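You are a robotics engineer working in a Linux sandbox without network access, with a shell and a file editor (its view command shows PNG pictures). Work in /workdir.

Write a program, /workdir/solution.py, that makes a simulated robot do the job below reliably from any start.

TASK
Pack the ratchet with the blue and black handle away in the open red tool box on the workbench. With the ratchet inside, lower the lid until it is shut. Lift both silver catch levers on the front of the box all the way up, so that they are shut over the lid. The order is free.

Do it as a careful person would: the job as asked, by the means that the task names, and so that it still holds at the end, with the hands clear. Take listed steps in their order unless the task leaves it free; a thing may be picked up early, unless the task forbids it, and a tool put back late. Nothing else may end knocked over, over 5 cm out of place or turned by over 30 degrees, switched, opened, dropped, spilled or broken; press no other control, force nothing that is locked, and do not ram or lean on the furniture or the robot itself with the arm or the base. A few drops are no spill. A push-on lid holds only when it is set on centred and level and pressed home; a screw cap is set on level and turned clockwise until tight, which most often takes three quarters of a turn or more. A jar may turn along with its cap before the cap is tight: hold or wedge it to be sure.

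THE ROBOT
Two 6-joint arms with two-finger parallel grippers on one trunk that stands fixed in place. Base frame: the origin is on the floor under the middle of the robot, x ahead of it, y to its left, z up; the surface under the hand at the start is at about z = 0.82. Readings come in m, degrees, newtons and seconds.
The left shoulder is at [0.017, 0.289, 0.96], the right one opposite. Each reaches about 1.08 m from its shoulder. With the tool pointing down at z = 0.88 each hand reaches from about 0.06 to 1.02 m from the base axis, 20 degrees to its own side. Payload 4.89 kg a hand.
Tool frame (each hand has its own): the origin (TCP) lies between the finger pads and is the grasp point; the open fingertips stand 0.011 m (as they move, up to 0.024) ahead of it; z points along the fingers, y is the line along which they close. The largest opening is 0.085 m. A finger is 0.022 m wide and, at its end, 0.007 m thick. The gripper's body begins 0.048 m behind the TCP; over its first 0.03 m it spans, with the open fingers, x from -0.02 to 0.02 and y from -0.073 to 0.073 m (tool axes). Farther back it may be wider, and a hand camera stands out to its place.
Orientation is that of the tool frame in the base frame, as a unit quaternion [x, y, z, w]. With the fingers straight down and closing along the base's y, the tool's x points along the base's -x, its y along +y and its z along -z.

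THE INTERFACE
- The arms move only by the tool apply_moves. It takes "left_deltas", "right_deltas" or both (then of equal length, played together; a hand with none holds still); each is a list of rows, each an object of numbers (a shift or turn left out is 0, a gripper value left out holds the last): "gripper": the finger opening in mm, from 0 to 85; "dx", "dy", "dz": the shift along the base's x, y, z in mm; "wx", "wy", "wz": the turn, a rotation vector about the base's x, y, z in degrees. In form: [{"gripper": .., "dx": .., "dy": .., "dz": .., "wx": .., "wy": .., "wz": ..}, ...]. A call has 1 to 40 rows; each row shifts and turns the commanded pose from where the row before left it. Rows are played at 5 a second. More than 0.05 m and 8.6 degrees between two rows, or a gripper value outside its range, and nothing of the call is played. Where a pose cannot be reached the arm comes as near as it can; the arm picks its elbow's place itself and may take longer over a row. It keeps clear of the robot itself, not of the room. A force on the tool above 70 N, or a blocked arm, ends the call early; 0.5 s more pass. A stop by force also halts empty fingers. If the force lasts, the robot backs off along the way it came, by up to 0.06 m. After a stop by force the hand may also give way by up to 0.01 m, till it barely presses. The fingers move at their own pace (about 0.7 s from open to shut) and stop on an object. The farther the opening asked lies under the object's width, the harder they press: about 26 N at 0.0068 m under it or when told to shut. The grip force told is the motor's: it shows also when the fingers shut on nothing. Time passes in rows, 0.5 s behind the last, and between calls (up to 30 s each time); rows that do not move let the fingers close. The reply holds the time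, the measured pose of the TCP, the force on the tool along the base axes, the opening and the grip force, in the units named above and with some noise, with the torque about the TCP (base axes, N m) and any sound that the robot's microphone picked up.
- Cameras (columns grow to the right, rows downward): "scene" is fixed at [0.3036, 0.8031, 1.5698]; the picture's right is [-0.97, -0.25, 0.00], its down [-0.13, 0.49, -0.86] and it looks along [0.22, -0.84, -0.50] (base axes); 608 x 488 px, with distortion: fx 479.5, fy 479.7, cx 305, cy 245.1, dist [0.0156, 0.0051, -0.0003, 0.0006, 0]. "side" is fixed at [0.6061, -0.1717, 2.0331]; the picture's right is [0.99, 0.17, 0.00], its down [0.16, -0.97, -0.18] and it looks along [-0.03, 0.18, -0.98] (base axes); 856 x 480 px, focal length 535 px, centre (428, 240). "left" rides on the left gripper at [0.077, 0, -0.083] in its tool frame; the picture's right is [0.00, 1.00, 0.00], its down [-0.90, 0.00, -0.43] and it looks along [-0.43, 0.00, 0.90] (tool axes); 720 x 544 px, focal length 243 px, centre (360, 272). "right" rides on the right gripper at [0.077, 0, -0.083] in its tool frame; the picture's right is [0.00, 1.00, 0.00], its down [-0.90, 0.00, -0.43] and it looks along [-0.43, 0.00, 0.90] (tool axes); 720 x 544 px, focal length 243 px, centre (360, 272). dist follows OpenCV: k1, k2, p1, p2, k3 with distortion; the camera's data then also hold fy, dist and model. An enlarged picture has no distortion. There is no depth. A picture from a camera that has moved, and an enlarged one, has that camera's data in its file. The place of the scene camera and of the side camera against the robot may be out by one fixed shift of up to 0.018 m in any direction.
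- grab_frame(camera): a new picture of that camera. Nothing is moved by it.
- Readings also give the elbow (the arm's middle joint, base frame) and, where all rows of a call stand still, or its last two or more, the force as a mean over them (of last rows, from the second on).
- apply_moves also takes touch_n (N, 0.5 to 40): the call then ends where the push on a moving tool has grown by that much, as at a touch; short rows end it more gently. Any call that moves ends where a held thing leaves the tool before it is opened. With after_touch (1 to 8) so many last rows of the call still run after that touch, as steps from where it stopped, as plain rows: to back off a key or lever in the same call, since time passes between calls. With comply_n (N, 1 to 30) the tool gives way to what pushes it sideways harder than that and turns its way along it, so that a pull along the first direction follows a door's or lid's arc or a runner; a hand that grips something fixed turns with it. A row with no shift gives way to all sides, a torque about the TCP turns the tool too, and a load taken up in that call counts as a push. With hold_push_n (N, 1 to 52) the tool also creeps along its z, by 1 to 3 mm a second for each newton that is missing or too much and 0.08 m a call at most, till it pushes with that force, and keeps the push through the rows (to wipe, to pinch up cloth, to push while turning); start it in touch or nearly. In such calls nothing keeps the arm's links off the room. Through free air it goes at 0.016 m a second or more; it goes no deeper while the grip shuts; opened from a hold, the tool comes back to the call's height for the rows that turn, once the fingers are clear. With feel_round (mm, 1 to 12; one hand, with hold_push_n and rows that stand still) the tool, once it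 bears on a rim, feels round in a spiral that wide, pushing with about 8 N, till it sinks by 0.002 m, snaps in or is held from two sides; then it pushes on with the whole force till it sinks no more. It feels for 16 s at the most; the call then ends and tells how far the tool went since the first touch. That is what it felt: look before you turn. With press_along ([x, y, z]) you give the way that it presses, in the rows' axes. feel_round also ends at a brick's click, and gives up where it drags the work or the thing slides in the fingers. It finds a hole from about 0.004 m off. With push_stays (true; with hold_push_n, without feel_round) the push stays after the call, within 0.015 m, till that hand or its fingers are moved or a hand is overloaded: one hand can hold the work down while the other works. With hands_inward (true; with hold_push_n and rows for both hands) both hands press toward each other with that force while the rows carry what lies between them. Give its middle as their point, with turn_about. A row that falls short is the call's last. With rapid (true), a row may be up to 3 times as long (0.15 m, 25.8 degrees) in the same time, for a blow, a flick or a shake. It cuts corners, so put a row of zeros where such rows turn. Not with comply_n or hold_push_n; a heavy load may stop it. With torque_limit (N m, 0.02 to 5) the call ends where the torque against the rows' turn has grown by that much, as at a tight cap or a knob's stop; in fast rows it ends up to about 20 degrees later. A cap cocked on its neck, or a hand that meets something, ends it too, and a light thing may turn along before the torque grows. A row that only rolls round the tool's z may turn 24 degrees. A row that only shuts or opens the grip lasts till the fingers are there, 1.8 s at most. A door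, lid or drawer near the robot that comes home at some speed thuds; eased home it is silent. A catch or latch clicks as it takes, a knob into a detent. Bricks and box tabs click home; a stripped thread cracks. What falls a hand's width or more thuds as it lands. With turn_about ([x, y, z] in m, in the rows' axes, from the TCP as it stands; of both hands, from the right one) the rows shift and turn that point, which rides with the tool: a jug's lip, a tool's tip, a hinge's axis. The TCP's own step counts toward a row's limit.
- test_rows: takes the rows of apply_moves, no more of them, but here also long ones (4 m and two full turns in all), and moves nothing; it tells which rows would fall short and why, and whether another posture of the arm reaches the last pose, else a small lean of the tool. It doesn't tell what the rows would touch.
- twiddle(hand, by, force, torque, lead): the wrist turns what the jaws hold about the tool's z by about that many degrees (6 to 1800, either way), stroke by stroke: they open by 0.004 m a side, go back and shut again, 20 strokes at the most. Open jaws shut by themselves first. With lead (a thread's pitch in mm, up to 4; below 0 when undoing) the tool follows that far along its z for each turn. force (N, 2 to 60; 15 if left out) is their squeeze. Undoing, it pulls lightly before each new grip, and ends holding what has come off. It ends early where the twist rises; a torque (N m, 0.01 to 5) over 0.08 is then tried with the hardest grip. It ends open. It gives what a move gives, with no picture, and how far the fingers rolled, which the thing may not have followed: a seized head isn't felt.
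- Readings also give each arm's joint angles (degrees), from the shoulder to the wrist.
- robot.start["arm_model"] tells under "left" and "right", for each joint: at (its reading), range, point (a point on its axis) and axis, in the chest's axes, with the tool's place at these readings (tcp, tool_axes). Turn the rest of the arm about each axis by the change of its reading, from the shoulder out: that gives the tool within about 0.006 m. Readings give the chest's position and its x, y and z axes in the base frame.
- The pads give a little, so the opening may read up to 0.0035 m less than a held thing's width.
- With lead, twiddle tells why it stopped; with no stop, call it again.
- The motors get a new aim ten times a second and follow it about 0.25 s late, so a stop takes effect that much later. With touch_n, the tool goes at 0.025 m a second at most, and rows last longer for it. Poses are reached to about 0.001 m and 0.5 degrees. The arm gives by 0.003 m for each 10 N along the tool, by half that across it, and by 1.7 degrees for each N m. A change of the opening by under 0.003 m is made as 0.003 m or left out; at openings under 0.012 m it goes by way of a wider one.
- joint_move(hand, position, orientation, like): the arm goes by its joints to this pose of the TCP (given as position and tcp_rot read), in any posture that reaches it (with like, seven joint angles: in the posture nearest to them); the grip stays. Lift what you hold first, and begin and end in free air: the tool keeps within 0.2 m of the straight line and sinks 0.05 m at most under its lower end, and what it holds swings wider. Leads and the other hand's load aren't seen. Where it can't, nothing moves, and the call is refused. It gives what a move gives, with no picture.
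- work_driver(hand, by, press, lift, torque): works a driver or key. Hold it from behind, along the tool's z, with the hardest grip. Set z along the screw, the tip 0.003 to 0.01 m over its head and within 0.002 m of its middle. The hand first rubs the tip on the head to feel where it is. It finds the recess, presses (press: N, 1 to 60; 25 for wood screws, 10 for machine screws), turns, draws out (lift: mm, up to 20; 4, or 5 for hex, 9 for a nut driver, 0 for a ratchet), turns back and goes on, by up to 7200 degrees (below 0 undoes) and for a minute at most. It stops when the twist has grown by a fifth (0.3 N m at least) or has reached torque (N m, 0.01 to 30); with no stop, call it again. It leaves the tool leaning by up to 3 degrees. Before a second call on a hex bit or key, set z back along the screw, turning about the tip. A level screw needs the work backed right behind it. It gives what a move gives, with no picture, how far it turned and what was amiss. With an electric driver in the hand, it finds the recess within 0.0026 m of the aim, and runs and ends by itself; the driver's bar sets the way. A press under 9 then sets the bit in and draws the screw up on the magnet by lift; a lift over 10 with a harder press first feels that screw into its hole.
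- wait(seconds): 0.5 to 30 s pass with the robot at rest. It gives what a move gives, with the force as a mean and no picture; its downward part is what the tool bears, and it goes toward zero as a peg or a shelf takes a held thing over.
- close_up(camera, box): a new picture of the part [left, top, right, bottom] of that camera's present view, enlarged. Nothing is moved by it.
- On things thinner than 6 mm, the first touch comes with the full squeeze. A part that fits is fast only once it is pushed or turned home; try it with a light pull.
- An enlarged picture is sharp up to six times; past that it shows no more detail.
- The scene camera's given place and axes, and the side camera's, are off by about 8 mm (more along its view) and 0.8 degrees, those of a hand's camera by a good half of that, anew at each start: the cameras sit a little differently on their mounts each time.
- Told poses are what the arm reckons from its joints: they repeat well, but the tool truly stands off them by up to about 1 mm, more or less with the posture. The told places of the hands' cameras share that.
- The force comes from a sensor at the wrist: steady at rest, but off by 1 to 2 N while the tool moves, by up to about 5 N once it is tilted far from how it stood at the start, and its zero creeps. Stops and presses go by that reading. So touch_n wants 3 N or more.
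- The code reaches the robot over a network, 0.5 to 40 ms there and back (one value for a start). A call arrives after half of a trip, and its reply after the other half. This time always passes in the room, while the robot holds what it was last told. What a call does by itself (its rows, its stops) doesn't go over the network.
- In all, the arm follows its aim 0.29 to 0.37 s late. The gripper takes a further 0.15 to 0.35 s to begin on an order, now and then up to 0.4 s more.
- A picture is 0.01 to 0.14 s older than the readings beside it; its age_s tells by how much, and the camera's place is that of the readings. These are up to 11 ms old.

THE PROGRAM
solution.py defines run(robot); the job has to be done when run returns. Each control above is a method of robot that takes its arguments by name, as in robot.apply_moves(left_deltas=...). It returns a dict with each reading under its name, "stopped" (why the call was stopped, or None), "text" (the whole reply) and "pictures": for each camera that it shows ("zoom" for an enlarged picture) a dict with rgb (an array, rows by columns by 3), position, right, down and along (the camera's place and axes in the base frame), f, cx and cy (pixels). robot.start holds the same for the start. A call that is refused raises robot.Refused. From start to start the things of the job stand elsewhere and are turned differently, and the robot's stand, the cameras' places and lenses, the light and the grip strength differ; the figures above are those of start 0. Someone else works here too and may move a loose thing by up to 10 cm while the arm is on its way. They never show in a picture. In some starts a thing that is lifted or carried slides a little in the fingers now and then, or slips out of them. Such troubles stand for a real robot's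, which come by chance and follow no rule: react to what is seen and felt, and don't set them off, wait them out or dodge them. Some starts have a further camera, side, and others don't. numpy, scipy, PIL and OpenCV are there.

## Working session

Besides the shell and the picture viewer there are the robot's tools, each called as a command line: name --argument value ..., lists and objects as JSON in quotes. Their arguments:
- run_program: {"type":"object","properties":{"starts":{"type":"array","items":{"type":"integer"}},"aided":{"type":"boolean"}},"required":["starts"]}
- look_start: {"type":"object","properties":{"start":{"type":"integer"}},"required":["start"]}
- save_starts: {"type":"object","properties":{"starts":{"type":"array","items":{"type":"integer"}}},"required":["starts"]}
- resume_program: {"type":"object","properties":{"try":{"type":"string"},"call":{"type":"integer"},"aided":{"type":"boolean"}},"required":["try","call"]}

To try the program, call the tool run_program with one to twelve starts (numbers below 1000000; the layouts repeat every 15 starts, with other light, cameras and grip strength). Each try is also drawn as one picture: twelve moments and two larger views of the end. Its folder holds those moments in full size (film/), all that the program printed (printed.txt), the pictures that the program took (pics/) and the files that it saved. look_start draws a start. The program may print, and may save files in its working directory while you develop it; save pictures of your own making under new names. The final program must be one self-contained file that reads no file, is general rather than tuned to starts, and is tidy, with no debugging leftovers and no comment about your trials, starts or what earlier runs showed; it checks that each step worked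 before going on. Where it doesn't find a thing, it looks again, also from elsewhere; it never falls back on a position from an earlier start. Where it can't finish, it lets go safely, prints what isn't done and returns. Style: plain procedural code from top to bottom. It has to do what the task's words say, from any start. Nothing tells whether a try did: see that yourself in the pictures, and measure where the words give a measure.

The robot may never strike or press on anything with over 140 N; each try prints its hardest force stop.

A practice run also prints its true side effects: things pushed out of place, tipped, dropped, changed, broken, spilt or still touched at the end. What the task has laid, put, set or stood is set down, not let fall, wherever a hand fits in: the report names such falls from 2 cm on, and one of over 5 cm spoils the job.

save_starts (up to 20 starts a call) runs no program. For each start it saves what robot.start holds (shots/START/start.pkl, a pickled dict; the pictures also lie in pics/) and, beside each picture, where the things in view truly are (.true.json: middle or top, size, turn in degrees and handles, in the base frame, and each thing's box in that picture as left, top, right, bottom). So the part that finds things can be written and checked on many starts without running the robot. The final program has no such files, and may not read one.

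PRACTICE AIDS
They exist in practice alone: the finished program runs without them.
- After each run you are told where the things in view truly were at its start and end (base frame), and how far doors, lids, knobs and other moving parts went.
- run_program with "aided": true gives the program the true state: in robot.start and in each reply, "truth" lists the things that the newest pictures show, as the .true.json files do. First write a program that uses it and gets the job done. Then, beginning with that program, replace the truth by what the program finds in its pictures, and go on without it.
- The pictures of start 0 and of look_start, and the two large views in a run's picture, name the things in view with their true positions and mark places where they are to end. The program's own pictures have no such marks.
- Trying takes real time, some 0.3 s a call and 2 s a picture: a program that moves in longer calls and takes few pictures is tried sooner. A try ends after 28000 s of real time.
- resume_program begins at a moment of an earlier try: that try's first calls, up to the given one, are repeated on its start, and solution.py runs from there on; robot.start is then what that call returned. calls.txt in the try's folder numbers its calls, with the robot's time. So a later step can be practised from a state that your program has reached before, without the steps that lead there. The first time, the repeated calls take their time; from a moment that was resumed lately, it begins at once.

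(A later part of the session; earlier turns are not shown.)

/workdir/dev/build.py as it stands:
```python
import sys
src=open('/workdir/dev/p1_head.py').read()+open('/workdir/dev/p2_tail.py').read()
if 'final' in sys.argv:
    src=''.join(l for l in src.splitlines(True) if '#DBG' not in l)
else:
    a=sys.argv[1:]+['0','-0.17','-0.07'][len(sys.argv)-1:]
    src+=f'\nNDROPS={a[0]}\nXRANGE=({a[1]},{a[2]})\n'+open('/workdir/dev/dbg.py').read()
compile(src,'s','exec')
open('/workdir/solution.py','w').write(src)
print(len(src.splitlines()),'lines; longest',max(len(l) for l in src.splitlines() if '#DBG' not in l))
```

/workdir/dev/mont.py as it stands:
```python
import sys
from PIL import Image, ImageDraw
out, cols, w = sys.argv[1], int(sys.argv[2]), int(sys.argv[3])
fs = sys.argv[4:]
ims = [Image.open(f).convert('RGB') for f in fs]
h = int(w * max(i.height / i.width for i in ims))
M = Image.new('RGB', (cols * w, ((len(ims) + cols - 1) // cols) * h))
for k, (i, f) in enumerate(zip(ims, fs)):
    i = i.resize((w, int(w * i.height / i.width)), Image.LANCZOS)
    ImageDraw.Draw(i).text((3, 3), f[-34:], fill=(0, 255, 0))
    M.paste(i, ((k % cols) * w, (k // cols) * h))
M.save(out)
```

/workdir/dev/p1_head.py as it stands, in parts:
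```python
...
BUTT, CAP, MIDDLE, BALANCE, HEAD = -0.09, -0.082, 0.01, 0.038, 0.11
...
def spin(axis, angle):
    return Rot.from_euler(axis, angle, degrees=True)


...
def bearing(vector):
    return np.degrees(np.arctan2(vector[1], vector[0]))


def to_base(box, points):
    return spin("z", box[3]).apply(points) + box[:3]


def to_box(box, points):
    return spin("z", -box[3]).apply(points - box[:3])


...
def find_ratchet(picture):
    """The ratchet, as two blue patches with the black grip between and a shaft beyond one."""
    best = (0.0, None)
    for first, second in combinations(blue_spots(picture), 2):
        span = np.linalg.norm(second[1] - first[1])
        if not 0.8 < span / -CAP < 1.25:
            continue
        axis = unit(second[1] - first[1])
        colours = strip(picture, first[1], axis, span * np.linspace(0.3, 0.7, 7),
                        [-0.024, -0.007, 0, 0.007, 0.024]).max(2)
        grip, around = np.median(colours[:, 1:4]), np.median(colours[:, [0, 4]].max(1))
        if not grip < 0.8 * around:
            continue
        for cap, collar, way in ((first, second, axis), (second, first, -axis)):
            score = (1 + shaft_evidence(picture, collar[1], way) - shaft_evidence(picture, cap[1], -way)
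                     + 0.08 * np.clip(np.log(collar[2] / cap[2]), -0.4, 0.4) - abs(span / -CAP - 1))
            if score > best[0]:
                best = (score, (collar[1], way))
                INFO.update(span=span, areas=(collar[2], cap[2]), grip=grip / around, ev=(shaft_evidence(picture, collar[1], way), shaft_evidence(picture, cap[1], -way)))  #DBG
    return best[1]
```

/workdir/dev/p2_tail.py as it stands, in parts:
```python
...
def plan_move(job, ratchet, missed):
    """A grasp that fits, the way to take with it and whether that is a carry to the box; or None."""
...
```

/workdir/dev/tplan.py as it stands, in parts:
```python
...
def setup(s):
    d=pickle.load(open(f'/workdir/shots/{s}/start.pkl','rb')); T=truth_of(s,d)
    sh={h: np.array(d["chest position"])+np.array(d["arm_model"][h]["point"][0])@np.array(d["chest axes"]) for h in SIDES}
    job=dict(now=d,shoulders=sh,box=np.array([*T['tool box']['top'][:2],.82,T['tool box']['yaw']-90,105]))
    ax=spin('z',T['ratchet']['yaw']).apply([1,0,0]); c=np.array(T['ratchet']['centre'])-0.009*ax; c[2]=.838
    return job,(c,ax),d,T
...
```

run_program --starts '[3002,3003,3006,3007,3009,3014]' --aided true

```text
start 3002: the program ran to its end; ended at 139 s after 72 calls; force stops 0; side effects: none; picture: runs/022_start3002/film.png
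truly, at the start (base frame, m): ratchet middle [0.334, -0.082, 0.836], turned 39.0 degrees; tool box top [0.73, 0.13, 0.822], turned 90.0 degrees; tool box lid middle [0.901, 0.13, 1.037], turned to 105.0 degrees (shut 0.0, open 105.0); left tool box catch middle [0.603, 0.25, 0.902], turned to 100.0 degrees (shut 0.0, open 100.0); right tool box catch middle [0.603, 0.01, 0.902], turned to 100.0 degrees (shut 0.0, open 100.0)
truly, at the end (base frame, m): ratchet middle [0.73, 0.131, 0.839], turned 90.0 degrees; tool box top [0.729, 0.131, 0.822], turned 90.0 degrees; tool box lid middle [0.726, 0.131, 0.987], turned to -0.0 degrees (shut 0.0, open 105.0); left tool box catch middle [0.619, 0.251, 0.938], turned to 0.0 degrees (shut 0.0, open 100.0); right tool box catch middle [0.619, 0.011, 0.938], turned to 0.2 degrees (shut 0.0, open 100.0); 13 mm spanner middle [0.42, -0.45, 0.824], turned 0.0 degrees
truly, parts that move: tool box lid turns from 0 (shut) to 105 (open) degrees: 105 at the start, -0 to 105 on the way, -0 at the end; left tool box catch turns from 0 (shut) to 100 (open) degrees: 100 at the start, 0 to 100 on the way, 0 at the end; right tool box catch turns from 0 (shut) to 100 (open) degrees: 100 at the start, 0.2 to 100 on the way, 0.2 at the end
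The ratchet slipped out of the fingers; looking for it again.
The ratchet is packed, the lid is down and both catches are shut.

start 3003: the program ran to its end; ended at 146 s after 72 calls; force stops 0; side effects: none; picture: runs/022_start3003/film.png
truly, at the start (base frame, m): ratchet middle [0.473, -0.105, 0.836], turned -128.0 degrees; tool box top [0.73, 0.08, 0.822], turned 90.0 degrees; tool box lid middle [0.901, 0.08, 1.037], turned to 105.0 degrees (shut 0.0, open 105.0); left tool box catch middle [0.603, 0.2, 0.902], turned to 100.0 degrees (shut 0.0, open 100.0); right tool box catch middle [0.603, -0.04, 0.902], turned to 100.0 degrees (shut 0.0, open 100.0)
truly, at the end (base frame, m): ratchet middle [0.732, 0.075, 0.839], turned -89.0 degrees; tool box top [0.73, 0.08, 0.822], turned 90.0 degrees; tool box lid middle [0.727, 0.08, 0.987], turned to -0.0 degrees (shut 0.0, open 105.0); left tool box catch middle [0.62, 0.2, 0.938], turned to 0.0 degrees (shut 0.0, open 100.0); right tool box catch middle [0.62, -0.04, 0.938], turned to 0.2 degrees (shut 0.0, open 100.0); 13 mm spanner middle [0.42, -0.5, 0.824], turned 0.0 degrees
truly, parts that move: tool box lid turns from 0 (shut) to 105 (open) degrees: 105 at the start, -0 to 105 on the way, -0 at the end; left tool box catch turns from 0 (shut) to 100 (open) degrees: 100 at the start, 0 to 100 on the way, 0 at the end; right tool box catch turns from 0 (shut) to 100 (open) degrees: 100 at the start, 0.2 to 100 on the way, 0.2 at the end
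The ratchet could not be taken where it was seen; looking again.
The ratchet is packed, the lid is down and both catches are shut.

start 3006: the program ran to its end; ended at 153 s after 77 calls; force stops 0; side effects: none; picture: runs/022_start3006/film.png
truly, at the start (base frame, m): ratchet middle [0.463, -0.264, 0.836], turned -179.0 degrees; tool box top [0.78, 0.13, 0.822], turned 90.0 degrees; tool box lid middle [0.951, 0.13, 1.037], turned to 105.0 degrees (shut 0.0, open 105.0); left tool box catch middle [0.653, 0.25, 0.902], turned to 100.0 degrees (shut 0.0, open 100.0); right tool box catch middle [0.653, 0.01, 0.902], turned to 100.0 degrees (shut 0.0, open 100.0)
truly, at the end (base frame, m): ratchet middle [0.779, 0.085, 0.839], turned -89.0 degrees; tool box top [0.779, 0.13, 0.822], turned 90.0 degrees; tool box lid middle [0.776, 0.13, 0.987], turned to -0.0 degrees (shut 0.0, open 105.0); left tool box catch middle [0.669, 0.25, 0.938], turned to 0.0 degrees (shut 0.0, open 100.0); right tool box catch middle [0.669, 0.01, 0.938], turned to 0.2 degrees (shut 0.0, open 100.0)
truly, parts that move: tool box lid turns from 0 (shut) to 105 (open) degrees: 105 at the start, -0 to 105 on the way, -0 at the end; left tool box catch turns from 0 (shut) to 100 (open) degrees: 100 at the start, 0 to 100 on the way, 0 at the end; right tool box catch turns from 0 (shut) to 100 (open) degrees: 100 at the start, 0.2 to 100 on the way, 0.2 at the end
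The ratchet slipped out of the fingers; looking for it again.
The ratchet is packed, the lid is down and both catches are shut.

start 3007: the program ran to its end; ended at 149 s after 75 calls; force stops 0; side effects: none; picture: runs/022_start3007/film.png
truly, at the start (base frame, m): ratchet middle [0.459, -0.355, 0.836], turned -38.0 degrees; tool box top [0.741, 0.165, 0.822], turned 84.0 degrees; tool box lid middle [0.911, 0.147, 1.037], turned to 105.0 degrees (shut 0.0, open 105.0); left tool box catch middle [0.627, 0.297, 0.902], turned to 100.0 degrees (shut 0.0, open 100.0); right tool box catch middle [0.602, 0.059, 0.902], turned to 100.0 degrees (shut 0.0, open 100.0)
truly, at the end (base frame, m): ratchet middle [0.738, 0.119, 0.839], turned -96.0 degrees; tool box top [0.741, 0.165, 0.822], turned 84.0 degrees; tool box lid middle [0.738, 0.165, 0.987], turned to -0.0 degrees (shut 0.0, open 105.0); left tool box catch middle [0.644, 0.295, 0.938], turned to 0.0 degrees (shut 0.0, open 100.0); right tool box catch middle [0.619, 0.057, 0.938], turned to 0.2 degrees (shut 0.0, open 100.0); 13 mm spanner middle [0.47, -0.5, 0.824], turned 0.0 degrees
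truly, parts that move: tool box lid turns from 0 (shut) to 105 (open) degrees: 105 at the start, -0 to 105 on the way, -0 at the end; left tool box catch turns from 0 (shut) to 100 (open) degrees: 100 at the start, 0 to 100 on the way, 0 at the end; right tool box catch turns from 0 (shut) to 100 (open) degrees: 100 at the start, 0.2 to 100 on the way, 0.2 at the end
The ratchet could not be taken where it was seen; looking again.
The ratchet is packed, the lid is down and both catches are shut.

start 3009: the program ran to its end; ended at 134 s after 64 calls; force stops 0; side effects: none; picture: runs/022_start3009/film.png
truly, at the start (base frame, m): ratchet middle [0.477, -0.329, 0.836], turned -132.0 degrees; tool box top [0.73, 0.13, 0.822], turned 90.0 degrees; tool box lid middle [0.901, 0.13, 1.037], turned to 105.0 degrees (shut 0.0, open 105.0); left tool box catch middle [0.603, 0.25, 0.902], turned to 100.0 degrees (shut 0.0, open 100.0); right tool box catch middle [0.603, 0.01, 0.902], turned to 100.0 degrees (shut 0.0, open 100.0)
truly, at the end (base frame, m): ratchet middle [0.726, 0.086, 0.839], turned -89.0 degrees; tool box top [0.729, 0.13, 0.822], turned 90.0 degrees; tool box lid middle [0.726, 0.13, 0.987], turned to -0.0 degrees (shut 0.0, open 105.0); left tool box catch middle [0.619, 0.25, 0.938], turned to 0.0 degrees (shut 0.0, open 100.0); right tool box catch middle [0.619, 0.01, 0.938], turned to 0.2 degrees (shut 0.0, open 100.0); 13 mm spanner middle [0.42, -0.45, 0.824], turned 0.0 degrees
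truly, parts that move: tool box lid turns from 0 (shut) to 105 (open) degrees: 105 at the start, -0 to 105 on the way, -0 at the end; left tool box catch turns from 0 (shut) to 100 (open) degrees: 100 at the start, 0 to 100 on the way, 0 at the end; right tool box catch turns from 0 (shut) to 100 (open) degrees: 100 at the start, 0.2 to 100 on the way, 0.2 at the end
The ratchet is packed, the lid is down and both catches are shut.

start 3014: the program ran to its end; ended at 165 s after 80 calls; force stops 0; side effects: none; picture: runs/022_start3014/film.png
truly, at the start (base frame, m): ratchet middle [0.456, 0.007, 0.836], turned -65.0 degrees; tool box top [0.68, 0.13, 0.822], turned 90.0 degrees; tool box lid middle [0.851, 0.13, 1.037], turned to 105.0 degrees (shut 0.0, open 105.0); left tool box catch middle [0.553, 0.25, 0.902], turned to 100.0 degrees (shut 0.0, open 100.0); right tool box catch middle [0.553, 0.01, 0.902], turned to 100.0 degrees (shut 0.0, open 100.0)
truly, at the end (base frame, m): ratchet middle [0.68, 0.13, 0.839], turned -89.0 degrees; tool box top [0.679, 0.13, 0.822], turned 90.0 degrees; tool box lid middle [0.676, 0.13, 0.987], turned to -0.0 degrees (shut 0.0, open 105.0); left tool box catch middle [0.569, 0.25, 0.938], turned to 0.0 degrees (shut 0.0, open 100.0); right tool box catch middle [0.569, 0.01, 0.938], turned to 0.0 degrees (shut 0.0, open 100.0); 13 mm spanner middle [0.37, -0.45, 0.824], turned 0.0 degrees
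truly, parts that move: tool box lid turns from 0 (shut) to 105 (open) degrees: 105 at the start, -0 to 105 on the way, -0 at the end; left tool box catch turns from 0 (shut) to 100 (open) degrees: 100 at the start, 0 to 100 on the way, 0 at the end; right tool box catch turns from 0 (shut) to 100 (open) degrees: 100 at the start, 0 to 100 on the way, 0 at the end
The ratchet could not be taken where it was seen; looking again.
The ratchet is out of sight or reach; clearing the front of the box.
The ratchet is packed, the lid is down and both catches are shut.
```

```bash
cd /workdir; python3 dev/logs.py 022 | cut -c1-200 | grep -v 'lever -1'
```

```text
== 022_start3002
     moved left t 36.5 [0.7307, 0.1584, 1.0353] off 0.0008 0.2 F [0.3, -0.2, 0.0] w 0.0 stopped in row 16 : LOST  ['heard: thud']
   plan left 0.038 [ -0.   0. 180.] False
   fingers left 0.026 0.0263 [-6.6, -1.3, -4.3] []
== 022_start3003
     box err mm [4.2 2.3 1.3] yaw 0.61 lid 105.4 [105.0, 100.0, 100.0]
     ratchet None ([0.538, -0.117, 0.836], -145.0, 1)
     ratchet [ 0.554 -0.109  0.838] err along -5.1 across -3.3 yaw -7.0 tilt 0 span 0.083 [0.21 0.13]
   rim 51 69
== 022_start3006
     moved right t 38.5 [0.4698, -0.123, 1.0349] off 0.3565 56.7 F [-0.6, -0.6, 0.0] w 0.0 stopped in row 7 : LOST  ['heard: thud']
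   rim 82 105
   held [-33.   1.  12.] tilt 13 [1.003, 1.043] 0.0157
== 022_start3007
   collar [0.1005]
== 022_start3009
   held [-34.   0.  12.] tilt 1 [1.006, 1.041] 0.0157
== 022_start3014
   plan left -0.07 [-0.  0.  0.] False
   rake left -0.02 -0.0002 [0. 0. 0. 0. 0.]
```

```bash
cd /workdir; sed -n 5,24p runs/022_start3014/log.txt | cut -c1-200; echo; sed -n 5,20p runs/022_start3003/log.txt | cut -c1-200; python3 dev/mont.py view/m.png 4 400 $(ls runs/022_start3014/pics/*.png | grep -E 'left|right' | sed -n 7,10p) $(ls runs/022_start3003/pics/*.png | grep -E 'left|right' | sed -n 7,14p)
```

```text
  ratchet [0.452 0.014 0.838] err along 1.4 across -0.5 yaw -0.2 tilt 0 span 0.081 [0.14 0.04]
plan left -0.07 [-0.  0.  0.] False
  ratchet [0.453 0.014 0.838] err along 1.0 across 0.1 yaw -0.3 tilt 0 span 0.081 [0.19 0.06]
  ratchet [0.516 0.063 0.838] err along -1.2 across -3.1 yaw -0.5 tilt 0 span 0.080 [0.14 0.08]
fingers left 0.045 0.0451 [-0.1, 0.1, 0.4] []
  ratchet [0.521 0.066 0.838] err along -0.0 across -1.2 yaw -1.0 tilt 0 span 0.081 [0.2  0.06]
rake left -0.02 -0.0002 [0. 0. 0. 0. 0.]
  moved left t 50.6 [0.3912, 0.1086, 0.8503] off 0.0007 0.3 F [5.4, -1.1, 3.0] w 0.0505  []
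fingers left 0.05 0.0505 [5.4, -0.9, 3.6] []
match [0.82, 0.0]
  box err mm [-1.4  0.6 -0.2] yaw 0.04 lid 105.1 [105.0, 100.0, 100.0]
  ratchet [0.398 0.052 0.838] err along 0.3 across -0.1 yaw 0.4 tilt 0 span 0.081 [0.16 0.  ]
plan left 0.038 [-0.  0.  0.] True
  ratchet [0.398 0.051 0.838] err along 0.4 across -0.4 yaw -0.1 tilt 0 span 0.081 [0.21 0.01]
  ratchet [0.397 0.051 0.838] err along 0.0 across -0.8 yaw -0.2 tilt 0 span 0.081 [0.22 0.  ]
fingers left 0 0.0157 [-0.1, 0.8, 0.2] []
collar [0.002]
rim 72 89
held [29. -1. 12.] tilt 1 [1.006, 1.04] 0.0157
fingers left 0.045 0.0451 [-0.1, -0.2, 0.7] []

  ratchet [ 0.478 -0.098  0.838] err along 0.2 across -0.8 yaw -0.5 tilt 0 span 0.081 [0.19 0.02]
plan right 0.038 [ -0.   0. 180.] True
  ratchet [ 0.481 -0.093  0.838] err along -5.0 across -0.9 yaw -0.1 tilt 0 span 0.085 [0.21 0.03]
  ratchet None ([0.538, -0.117, 0.836], -145.0, 1)
fingers right 0.045 0.0453 [0.2, -0.3, 0.8] []
  ratchet [ 0.554 -0.109  0.838] err along -5.1 across -3.3 yaw -7.0 tilt 0 span 0.083 [0.21 0.13]
plan right 0.038 [ -0.   0. 180.] True
  ratchet [ 0.557 -0.11   0.838] err along -6.3 across -0.5 yaw -0.5 tilt 0 span 0.084 [0.23 0.14]
  ratchet [ 0.555 -0.111  0.838] err along -4.7 across -0.9 yaw -0.5 tilt 0 span 0.086 [0.28 0.07]
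fingers right 0 0.0161 [0.7, -0.7, 1.5] []
collar [0.0023]
rim 51 69
held [-25.   1.  11.] tilt 0 [1.007, 1.041] 0.0161
fingers right 0.032 0.0325 [0.2, 0.1, 0.5] []
  ratchet [0.731 0.092 0.838] err along -7.9 across -0.9 yaw -0.6 tilt 0 span 0.083 [0.33 0.05]
match [0.88, 0.0]
```

View /workdir/view/m.png

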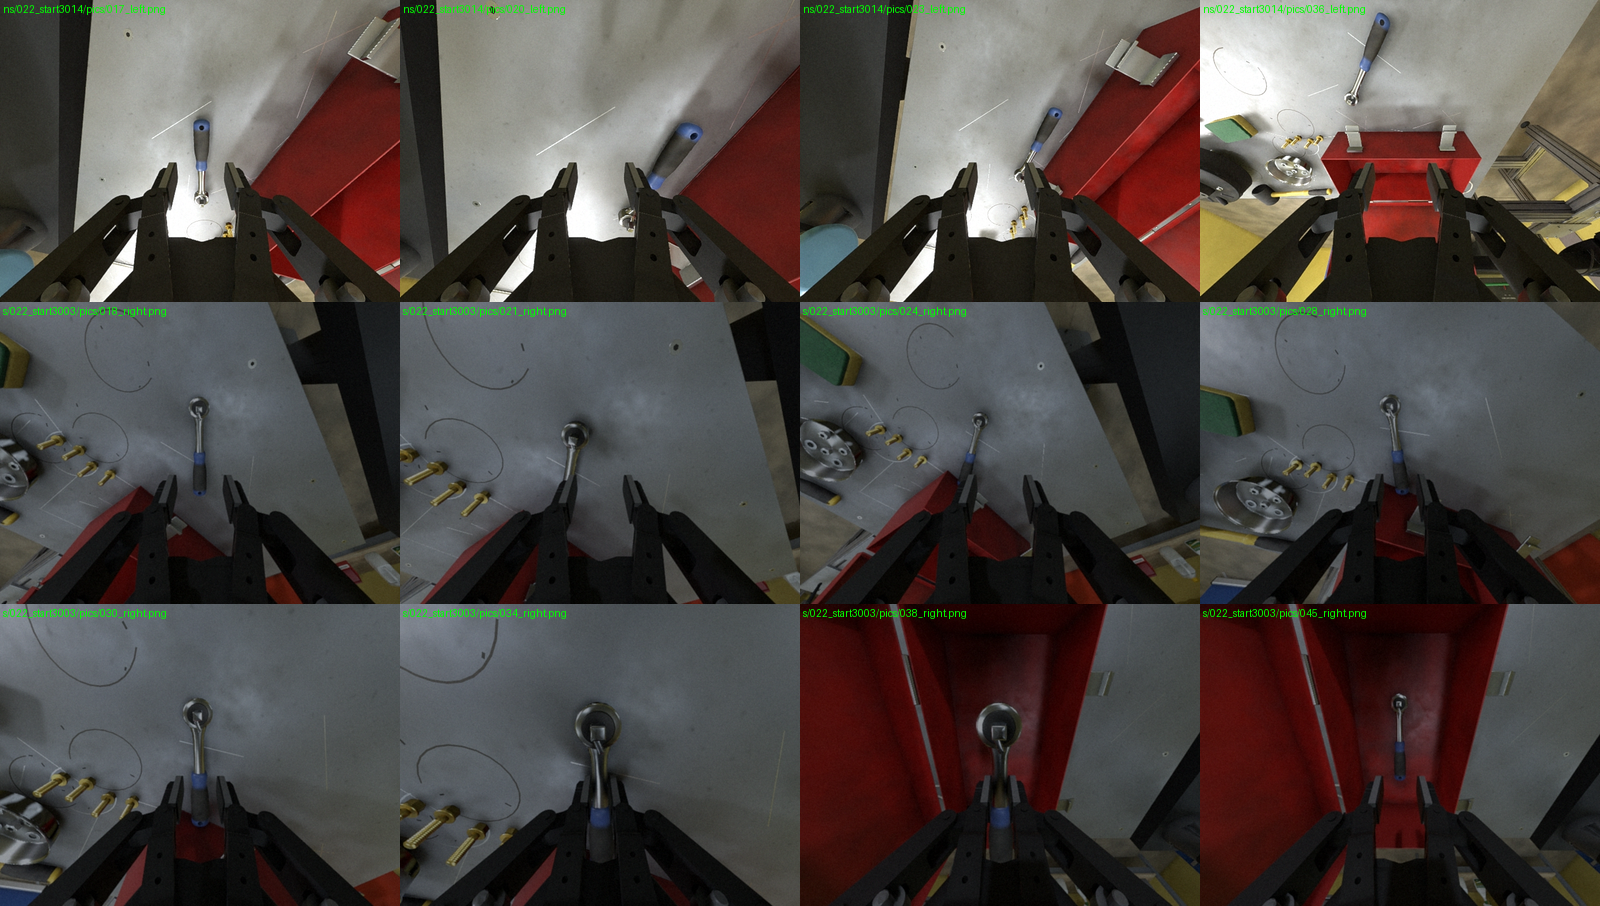

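```bash
cd /workdir; python3 - <<'E'
p='/workdir/dev/p1_head.py'
s=open(p).read()
def rep(a,b):
    global s
    assert s.count(a)==1,(a,s.count(a))
    s=s.replace(a,b)
rep("[-0.024, -0.007, 0, 0.007, 0.024]).max(2)","[-0.007, 0, 0.007, -0.024, -0.02, 0.02, 0.024]).max(2)")
rep("np.median(colours[:, 1:4]), np.median(colours[:, [0, 4]].max(1))","np.median(colours[:, :3]), np.median(colours[:, 3:].max(1))")
open(p,'w').write(s)
E
python3 dev/build.py; cd /tmp/fk; cat > tmap.py <<'E'
import sys; sys.argv=['x']
exec(open('/workdir/dev/tplan.py').read().split("if __name__")[0])
DEBUG=lambda *a:None
from multiprocessing import Pool
def one(seed):
    rng=np.random.default_rng(seed); job,_,d,T=setup(seed%15); b=job['box']
    while True:
        yaw=rng.uniform(-180,180); ax=spin('z',yaw).apply([1,0,0]); c=np.array([rng.uniform(-.24,-.05),rng.uniform(-.33,.25),.018])
        P=c+np.outer(np.linspace(-.075,.095,18),ax)
        dist=np.linalg.norm(P[:,:2]-np.clip(P[:,:2],[-.1,-.2],[.1,.2]),axis=1)
        if dist.min()>.016 and P[:,0].max()<-.1: break
    r=(to_base(b,c),spin('z',b[3]).apply(ax))
    p=plan_move(job,r,[])
    y=np.clip((c+MIDDLE*ax)[1],-.02,.02)
    P=c+np.outer(np.linspace(-.09,.11,41),ax)
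    hit=bool(np.any(np.abs(np.abs(P[:,1]-y)-.028)<.006))
    return seed,c.round(3),round(yaw),None if p is None else p[0]['along'],hit
if __name__=='__main__':
    with Pool(2) as Q: R=Q.map(one,range(300))
    from collections import Counter
    print(Counter((r[3],r[4] if r[3] is None else '') for r in R))
    for r in R:
        if r[3] is None and not r[4]: print(r)
E
time OMP_NUM_THREADS=1 OPENBLAS_NUM_THREADS=1 python3 tmap.py
```

```text
972 lines; longest 231
Counter({(0.038, ''): 236, (-0.07, ''): 41, (None, True): 8, (-0.03, ''): 7, (0.07, ''): 6, (None, False): 2})
(69, array([-0.149,  0.144,  0.018]), 85, None, False)
(96, array([-0.152,  0.214,  0.018]), -131, None, False)
real	0m40.251s
user	1m15.631s
sys	0m0.811s
```

```bash
cd /tmp/fk; cat > tmap2.py <<'E'
import sys; sys.argv=['x']
exec(open('/workdir/dev/tplan.py').read().split("if __name__")[0])
DEBUG=lambda *a:None
from multiprocessing import Pool
S=[setup(s) for s in range(15)]
def one(seed):
    rng=np.random.default_rng(seed); job,r0,d,T=S[seed%15]; b=job['box']
    m0=to_box(b,r0[0]+MIDDLE*r0[1]); y0=bearing(r0[1])-b[3]
    while True:
        yaw=y0+rng.uniform(-45,45); ax=spin('z',yaw).apply([1,0,0]); m=m0+spin('z',rng.uniform(0,360)).apply([rng.uniform(.06,.1),0,0]); c=m-MIDDLE*ax
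        P=c+np.outer(np.linspace(-.075,.095,18),ax)
        dist=np.linalg.norm(P[:,:2]-np.clip(P[:,:2],[-.1,-.2],[.1,.2]),axis=1)
        if dist.min()>.016: break
    if dist.min()>.09: return seed,c,0,'far',True
    r=(to_base(b,c),spin('z',b[3]).apply(ax))
    p=plan_move(job,r,[])
    y=np.clip((c+MIDDLE*ax)[1],-.02,.02)
    P=c+np.outer(np.linspace(-.09,.11,41),ax)
    hit=bool(np.any(np.abs(np.abs(P[:,1]-y)-.028)<.006))
    return seed%15,c.round(3),round(yaw),None if p is None else p[0]['along'],hit
if __name__=='__main__':
    with Pool(2) as Q: R=Q.map(one,range(3000),chunksize=20)
    from collections import Counter
    print(Counter((r[3],r[4] if r[3] is None else '') for r in R))
    for r in R:
        if r[3] is None and not r[4]: print(r)
E
time OMP_NUM_THREADS=1 OPENBLAS_NUM_THREADS=1 python3 tmap2.py | head -40
```

```text
Counter({('far', ''): 2686, (0.038, ''): 267, (0.07, ''): 15, (-0.07, ''): 14, (None, True): 13, (-0.03, ''): 4, (None, False): 1})
(14, array([-0.133, -0.145,  0.018]), -87, None, False)
real	0m28.194s
user	0m55.186s
sys	0m0.168s
```

```bash
cd /workdir; python3 dev/build.py 3 -0.125 -0.06
```

```text
972 lines; longest 231
```

run_program --starts '[125,126,127,128,129,130]' --aided true

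```text
start 125: the program ran to its end; ended at 152 s after 86 calls; force stops 0; side effects: none; picture: runs/023_start125/film.png
truly, at the start (base frame, m): ratchet middle [0.277, -0.055, 0.836], turned 113.0 degrees; tool box top [0.654, 0.104, 0.822], turned 92.0 degrees; tool box lid middle [0.825, 0.109, 1.037], turned to 105.0 degrees (shut 0.0, open 105.0); left tool box catch middle [0.523, 0.22, 0.902], turned to 100.0 degrees (shut 0.0, open 100.0); right tool box catch middle [0.53, -0.02, 0.902], turned to 100.0 degrees (shut 0.0, open 100.0)
truly, at the end (base frame, m): ratchet middle [0.655, 0.102, 0.839], turned 93.0 degrees; tool box top [0.654, 0.102, 0.822], turned 92.0 degrees; tool box lid middle [0.825, 0.109, 1.037], turned to 105.0 degrees (shut 0.0, open 105.0); left tool box catch middle [0.522, 0.217, 0.902], turned to 100.0 degrees (shut 0.0, open 100.0); right tool box catch middle [0.531, -0.023, 0.902], turned to 100.0 degrees (shut 0.0, open 100.0); red tool box middle [0.654, 0.102, 0.885], turned 92.0 degrees; white cable's plug middle [0.822, 0.202, 0.824], turned -175.0 degrees; white cable middle [0.89, 0.31, 0.823]; yellow flange bolt middle [0.6, -0.18, 0.84], turned -90.0 degrees; yellow flange bolt middle [0.612, -0.215, 0.84], turned -53.0 degrees; 13 mm spanner middle [0.37, -0.5, 0.824], turned 0.0 degrees; yellow flange bolt middle [0.6, -0.25, 0.84], turned -16.0 degrees
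truly, parts that move: tool box lid turns from 0 (shut) to 105 (open) degrees: 105 at the start, 105 to 105 on the way, 105 at the end; left tool box catch turns from 0 (shut) to 100 (open) degrees: 100 at the start, 100 to 100 on the way, 100 at the end; right tool box catch turns from 0 (shut) to 100 (open) degrees: 100 at the start, 99.7 to 100 on the way, 100 at the end
The ratchet slipped out of the fingers; looking for it again.
The ratchet slipped out of the fingers; looking for it again.
The ratchet slipped out of the fingers; looking for it again.
The ratchet is out of sight or reach; clearing the front of the box.
packed

start 126: the program ran to its end; ended at 77 s after 45 calls; force stops 0; side effects: ratchet was dropped, not set down; ratchet was let fall 18 cm into its place; picture: runs/023_start126/film.png
truly, at the start (base frame, m): ratchet middle [0.463, -0.264, 0.836], turned -179.0 degrees; tool box top [0.78, 0.13, 0.822], turned 90.0 degrees; tool box lid middle [0.951, 0.13, 1.037], turned to 105.0 degrees (shut 0.0, open 105.0); left tool box catch middle [0.653, 0.25, 0.902], turned to 100.0 degrees (shut 0.0, open 100.0); right tool box catch middle [0.653, 0.01, 0.902], turned to 100.0 degrees (shut 0.0, open 100.0)
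truly, at the end (base frame, m): ratchet middle [0.74, 0.142, 0.839], turned -107.0 degrees; tool box top [0.78, 0.131, 0.822], turned 90.0 degrees; tool box lid middle [0.951, 0.13, 1.037], turned to 105.0 degrees (shut 0.0, open 105.0); left tool box catch middle [0.653, 0.251, 0.902], turned to 99.9 degrees (shut 0.0, open 100.0); right tool box catch middle [0.652, 0.011, 0.902], turned to 100.0 degrees (shut 0.0, open 100.0); red tool box middle [0.78, 0.131, 0.885], turned 90.0 degrees; yellow flange bolt middle [0.7, -0.13, 0.84], turned -90.0 degrees; yellow flange bolt middle [0.712, -0.165, 0.84], turned -53.0 degrees; yellow flange bolt middle [0.7, -0.2, 0.84], turned -16.0 degrees; white cable's coupler middle [0.947, 0.372, 0.824], turned -74.0 degrees; white cable middle [0.99, 0.36, 0.823]; yellow flange bolt middle [0.712, -0.235, 0.84], turned 21.0 degrees; nut middle [0.815, -0.255, 0.838], turned -80.0 degrees; washer middle [0.863, -0.252, 0.835], turned -90.0 degrees; nut middle [0.847, -0.28, 0.838], turned -20.0 degrees; steel parts dish middle [0.835, -0.28, 0.841], turned -85.0 degrees
truly, parts that move: tool box lid turns from 0 (shut) to 105 (open) degrees: 105 at the start, 105 to 105 on the way, 105 at the end; left tool box catch turns from 0 (shut) to 100 (open) degrees: 100 at the start, 99.9 to 100 on the way, 99.9 at the end; right tool box catch turns from 0 (shut) to 100 (open) degrees: 100 at the start, 100 to 100 on the way, 100 at the end
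The ratchet slipped out of the fingers; looking for it again.
The ratchet slipped out of the fingers; looking for it again.
packed

start 127: the program ran to its end; ended at 211 s after 112 calls; force stops 0; side effects: none; picture: runs/023_start127/film.png
truly, at the start (base frame, m): ratchet middle [0.459, -0.355, 0.836], turned -38.0 degrees; tool box top [0.741, 0.165, 0.822], turned 84.0 degrees; tool box lid middle [0.911, 0.147, 1.037], turned to 105.0 degrees (shut 0.0, open 105.0); left tool box catch middle [0.627, 0.297, 0.902], turned to 100.0 degrees (shut 0.0, open 100.0); right tool box catch middle [0.602, 0.059, 0.902], turned to 100.0 degrees (shut 0.0, open 100.0)
truly, at the end (base frame, m): ratchet middle [0.765, 0.163, 0.839], turned -96.0 degrees; tool box top [0.761, 0.162, 0.822], turned 84.0 degrees; tool box lid middle [0.931, 0.145, 1.037], turned to 105.0 degrees (shut 0.0, open 105.0); left tool box catch middle [0.647, 0.295, 0.902], turned to 100.0 degrees (shut 0.0, open 100.0); right tool box catch middle [0.622, 0.056, 0.902], turned to 100.0 degrees (shut 0.0, open 100.0); red tool box middle [0.761, 0.162, 0.885], turned 84.0 degrees; white cable's coupler middle [0.947, 0.322, 0.824], turned -74.0 degrees; white cable middle [0.99, 0.31, 0.823]; yellow flange bolt middle [0.7, -0.18, 0.84], turned -90.0 degrees; yellow flange bolt middle [0.712, -0.215, 0.84], turned -53.0 degrees; yellow flange bolt middle [0.7, -0.25, 0.84], turned -16.0 degrees; 13 mm spanner middle [0.47, -0.5, 0.824], turned 0.0 degrees
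truly, parts that move: tool box lid turns from 0 (shut) to 105 (open) degrees: 105 at the start, 105 to 105 on the way, 105 at the end; left tool box catch turns from 0 (shut) to 100 (open) degrees: 100 at the start, 100 to 100 on the way, 100 at the end; right tool box catch turns from 0 (shut) to 100 (open) degrees: 100 at the start, 100 to 100 on the way, 100 at the end
The ratchet slipped out of the fingers; looking for it again.
The ratchet slipped out of the fingers; looking for it again.
The ratchet is out of sight or reach; clearing the front of the box.
The ratchet slipped out of the fingers; looking for it again.
The ratchet is out of sight or reach; clearing the front of the box.
packed

start 128: the program ran to its end; ended at 48 s after 28 calls; force stops 0; side effects: ratchet was dropped, not set down; ratchet was let fall 18 cm into its place; picture: runs/023_start128/film.png
truly, at the start (base frame, m): ratchet middle [0.458, -0.239, 0.836], turned 18.0 degrees; tool box top [0.73, 0.08, 0.822], turned 90.0 degrees; tool box lid middle [0.901, 0.08, 1.037], turned to 105.0 degrees (shut 0.0, open 105.0); left tool box catch middle [0.603, 0.2, 0.902], turned to 100.0 degrees (shut 0.0, open 100.0); right tool box catch middle [0.603, -0.04, 0.902], turned to 100.0 degrees (shut 0.0, open 100.0)
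truly, at the end (base frame, m): ratchet middle [0.67, 0.075, 0.839], turned 90.0 degrees; tool box top [0.73, 0.08, 0.822], turned 90.0 degrees; tool box lid middle [0.901, 0.08, 1.037], turned to 105.0 degrees (shut 0.0, open 105.0); left tool box catch middle [0.603, 0.2, 0.902], turned to 100.0 degrees (shut 0.0, open 100.0); right tool box catch middle [0.603, -0.04, 0.902], turned to 100.0 degrees (shut 0.0, open 100.0); red tool box middle [0.73, 0.08, 0.885], turned 90.0 degrees; yellow flange bolt middle [0.65, -0.18, 0.84], turned -90.0 degrees; yellow flange bolt middle [0.662, -0.215, 0.84], turned -53.0 degrees; yellow flange bolt middle [0.65, -0.25, 0.84], turned -16.0 degrees; white cable middle [0.94, 0.31, 0.823]; yellow flange bolt middle [0.662, -0.285, 0.84], turned 21.0 degrees; nut middle [0.765, -0.305, 0.838], turned -80.0 degrees; washer middle [0.813, -0.302, 0.835], turned -90.0 degrees; nut middle [0.797, -0.33, 0.838], turned -20.0 degrees; steel parts dish middle [0.785, -0.33, 0.841], turned -85.0 degrees
truly, parts that move: tool box lid turns from 0 (shut) to 105 (open) degrees: 105 at the start, 105 to 105 on the way, 105 at the end; left tool box catch turns from 0 (shut) to 100 (open) degrees: 100 at the start, 100 to 100 on the way, 100 at the end; right tool box catch turns from 0 (shut) to 100 (open) degrees: 100 at the start, 100 to 100 on the way, 100 at the end
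The ratchet slipped out of the fingers; looking for it again.
packed

start 129: the program ran to its end; ended at 240 s after 139 calls; force stops 0; side effects: none; picture: runs/023_start129/film.png
truly, at the start (base frame, m): ratchet middle [0.477, -0.329, 0.836], turned -132.0 degrees; tool box top [0.73, 0.13, 0.822], turned 90.0 degrees; tool box lid middle [0.901, 0.13, 1.037], turned to 105.0 degrees (shut 0.0, open 105.0); left tool box catch middle [0.603, 0.25, 0.902], turned to 100.0 degrees (shut 0.0, open 100.0); right tool box catch middle [0.603, 0.01, 0.902], turned to 100.0 degrees (shut 0.0, open 100.0)
truly, at the end (base frame, m): ratchet middle [0.75, 0.131, 0.839], turned -90.0 degrees; tool box top [0.749, 0.13, 0.822], turned 90.0 degrees; tool box lid middle [0.92, 0.129, 1.037], turned to 105.0 degrees (shut 0.0, open 105.0); left tool box catch middle [0.622, 0.25, 0.902], turned to 100.0 degrees (shut 0.0, open 100.0); right tool box catch middle [0.621, 0.01, 0.902], turned to 100.0 degrees (shut 0.0, open 100.0); red tool box middle [0.749, 0.13, 0.885], turned 90.0 degrees; yellow flange bolt middle [0.65, -0.13, 0.84], turned -90.0 degrees; yellow flange bolt middle [0.662, -0.165, 0.84], turned -53.0 degrees; yellow flange bolt middle [0.65, -0.2, 0.84], turned -16.0 degrees; white cable middle [0.94, 0.36, 0.823]; yellow flange bolt middle [0.662, -0.235, 0.84], turned 21.0 degrees; nut middle [0.765, -0.255, 0.838], turned -80.0 degrees; washer middle [0.813, -0.252, 0.835], turned -90.0 degrees; nut middle [0.797, -0.28, 0.838], turned -20.0 degrees; steel parts dish middle [0.785, -0.28, 0.841], turned -85.0 degrees; 13 mm spanner middle [0.42, -0.45, 0.824], turned 0.0 degrees
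truly, parts that move: tool box lid turns from 0 (shut) to 105 (open) degrees: 105 at the start, 105 to 105 on the way, 105 at the end; left tool box catch turns from 0 (shut) to 100 (open) degrees: 100 at the start, 100 to 100 on the way, 100 at the end; right tool box catch turns from 0 (shut) to 100 (open) degrees: 100 at the start, 100 to 100 on the way, 100 at the end
The ratchet slipped out of the fingers; looking for it again.
The ratchet slipped out of the fingers; looking for it again.
The ratchet is out of sight or reach; clearing the front of the box.
The ratchet slipped out of the fingers; looking for it again.
The ratchet slipped out of the fingers; looking for it again.
The ratchet slipped out of the fingers; looking for it again.
The ratchet is out of sight or reach; clearing the front of the box.
The ratchet slipped out of the fingers; looking for it again.
packed

start 130: the program ran to its end; ended at 92 s after 58 calls; force stops 0; side effects: ratchet was dropped, not set down; ratchet was let fall 18 cm into its place; picture: runs/023_start130/film.png
truly, at the start (base frame, m): ratchet middle [0.295, -0.075, 0.836], turned 132.0 degrees; tool box top [0.68, 0.08, 0.822], turned 90.0 degrees; tool box lid middle [0.851, 0.08, 1.037], turned to 105.0 degrees (shut 0.0, open 105.0); left tool box catch middle [0.553, 0.2, 0.902], turned to 100.0 degrees (shut 0.0, open 100.0); right tool box catch middle [0.553, -0.04, 0.902], turned to 100.0 degrees (shut 0.0, open 100.0)
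truly, at the end (base frame, m): ratchet middle [0.616, 0.075, 0.839], turned 90.0 degrees; tool box top [0.68, 0.08, 0.822], turned 90.0 degrees; tool box lid middle [0.851, 0.08, 1.037], turned to 105.0 degrees (shut 0.0, open 105.0); left tool box catch middle [0.553, 0.2, 0.902], turned to 100.0 degrees (shut 0.0, open 100.0); right tool box catch middle [0.553, -0.04, 0.902], turned to 100.0 degrees (shut 0.0, open 100.0); red tool box middle [0.68, 0.08, 0.885], turned 90.0 degrees; white cable's coupler middle [0.847, 0.322, 0.824], turned -74.0 degrees; yellow flange bolt middle [0.6, -0.18, 0.84], turned -90.0 degrees; white cable middle [0.89, 0.31, 0.823]; yellow flange bolt middle [0.612, -0.215, 0.84], turned -53.0 degrees; yellow flange bolt middle [0.6, -0.25, 0.84], turned -16.0 degrees; 13 mm spanner middle [0.37, -0.5, 0.824], turned 0.0 degrees; yellow flange bolt middle [0.612, -0.285, 0.84], turned 21.0 degrees
truly, parts that move: tool box lid turns from 0 (shut) to 105 (open) degrees: 105 at the start, 105 to 105 on the way, 105 at the end; left tool box catch turns from 0 (shut) to 100 (open) degrees: 100 at the start, 100 to 100 on the way, 100 at the end; right tool box catch turns from 0 (shut) to 100 (open) degrees: 100 at the start, 100 to 100 on the way, 100 at the end
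The ratchet could not be taken where it was seen; looking again.
The ratchet could not be taken where it was seen; looking again.
The ratchet slipped out of the fingers; looking for it again.
packed
```

```bash
cd /workdir; python3 dev/logs.py 023 | cut -c1-200 | grep -v 'lever -1'
```

```text
== 023_start125
   DROP at -0.121 -> [-0.175  0.021  0.015] yaw 96 tilt 126 [0.808, 0.857]
   plan left 0.038 [-12.   0. 180.] True
   fingers left 0 0.014 [0.9, -0.2, 0.5] []
   DROP at -0.078 -> [-0.182 -0.011  0.018] yaw 90 tilt 0 [0.82, 0.852]
   plan left 0.038 [-12.   0. 180.] True
   DROP at -0.123 -> [-0.141  0.01   0.018] yaw 81 tilt 0 [0.82, 0.852]
     ratchet None ([0.513, 0.109, 0.836], 83.0, 0)
   rake left 0.007 0.0005 [0. 0. 0. 0. 0.]
== 023_start126
   DROP at -0.113 -> [-0.243  0.012  0.017] yaw -113 tilt 0 [0.82, 0.852]
   DROP at -0.068 -> [-0.041  0.012  0.02 ] yaw -107 tilt 0 [0.823, 0.855]
== 023_start127
     ratchet [ 0.455 -0.339  0.838] err along -3.4 across 10.1 yaw 1.8 tilt 0 span 0.080 [0.13 0.03]
   DROP at -0.096 -> [-0.248 -0.017  0.014] yaw -90 tilt 0 [0.82, 0.852]
   DROP at -0.124 -> [-0.142  0.004  0.014] yaw -88 tilt 0 [0.82, 0.852]
     ratchet None ([0.602, 0.184, 0.836], -94.0, 0)
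     ratchet None ([0.602, 0.184, 0.836], -94.0, 0)
   rake left 0.004 -0.0004 [0. 0. 0. 0. 0.]
   DROP at -0.106 -> [-0.13   0.01   0.015] yaw -94 tilt 0 [0.82, 0.852]
     ratchet None ([0.616, 0.189, 0.836], -100.0, 0)
     ratchet None ([0.616, 0.189, 0.836], -100.0, 0)
     moved left t 159.0 [0.6207, 0.1882, 0.8648] off 0.0141 0.1 F [-0.7, -1.4, 2.5] w 0.0499 stopped in row 6 : TOUCH w []
     moved left t 162.0 [0.6439, 0.1848, 0.8969] off 0.0027 0.3 F [-10.5, -0.1, 4.5] w 0.0503  []
   rake left 0.01 0.0004 [ 0.001  0.    -0.001  0.125 -0.24 ]
== 023_start128
   DROP at -0.065 -> [-0.061 -0.005  0.019] yaw 90 tilt 0 [0.823, 0.855]
== 023_start129
     ratchet [ 0.477 -0.314  0.838] err along -2.5 across -10.3 yaw -2.5 tilt 0 span 0.081 [0.19 0.03]
   DROP at -0.086 -> [-0.244 -0.048  0.017] yaw -100 tilt 0 [0.82, 0.852]
   DROP at -0.122 -> [-0.122  0.004  0.017] yaw -92 tilt 0 [0.82, 0.852]
     ratchet None ([0.609, 0.135, 0.836], -92.0, 0)
     moved left t 86.3 [0.6054, 0.1315, 0.8633] off 0.0141 0.4 F [-2.0, 0.4, 0.8] w 0.0499 stopped in row 6 : TOUCH w []
     moved left t 89.3 [0.6297, 0.1314, 0.8957] off 0.0020 0.4 F [-10.6, 1.2, 1.6] w 0.0505  []
   rake left 0.001 0.0025 [0. 0. 0. 0. 0.]
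     moved left t 120.3 [0.4511, 0.0797, 1.0358] off 0.0008 0.5 F [0.8, 0.0, -0.6] w 0.0 stopped in row 9 : LOST p ['heard: thud']
   DROP at -0.091 -> [-0.183  0.014  0.017] yaw -97 tilt 0 [0.82, 0.852]
   plan left 0.038 [12.  0.  0.] True
     moved left t 162.9 [0.6564, 0.1024, 1.0351] off 0.1114 0.3 F [-0.5, 0.3, -0.2] w 0.0 stopped in row 10 : LOST  ['heard: thud']
   rake left -0.001 0.0008 [ 0.02   0.    -0.    -0.42  -0.792]
     moved left t 215.7 [0.7502, 0.1026, 0.9117] off 0.0059 0.3 F [0.2, 0.1, 0.1] w 0.0 stopped in row 4 : LOST p []
   plan left 0.038 [-0.  0.  0.] False
== 023_start130
     ratchet [ 0.299 -0.081  0.838] err along 2.1 across 0.6 yaw -7.0 tilt 0 span 0.085 [0.24 0.03]
     moved left t 27.4 [0.2779, -0.0496, 0.8588] off 0.0113 0.2 F [1.0, 0.0, 1.0] w 0.0451 stopped in row 5 : TOUCH w []
     ratchet [ 0.335 -0.228  0.838] err along -78.4 across 12.0 yaw 173.1 tilt 0 span 0.083 [0.46 0.2 ]
   plan right -0.07 [ -0.   0. 180.] False
   fingers right 0 0.0288 [-0.1, -0.3, 0.8] []
   DROP at -0.062 -> [-0.064 -0.005  0.018] yaw 90 tilt 0 [0.823, 0.855]
```

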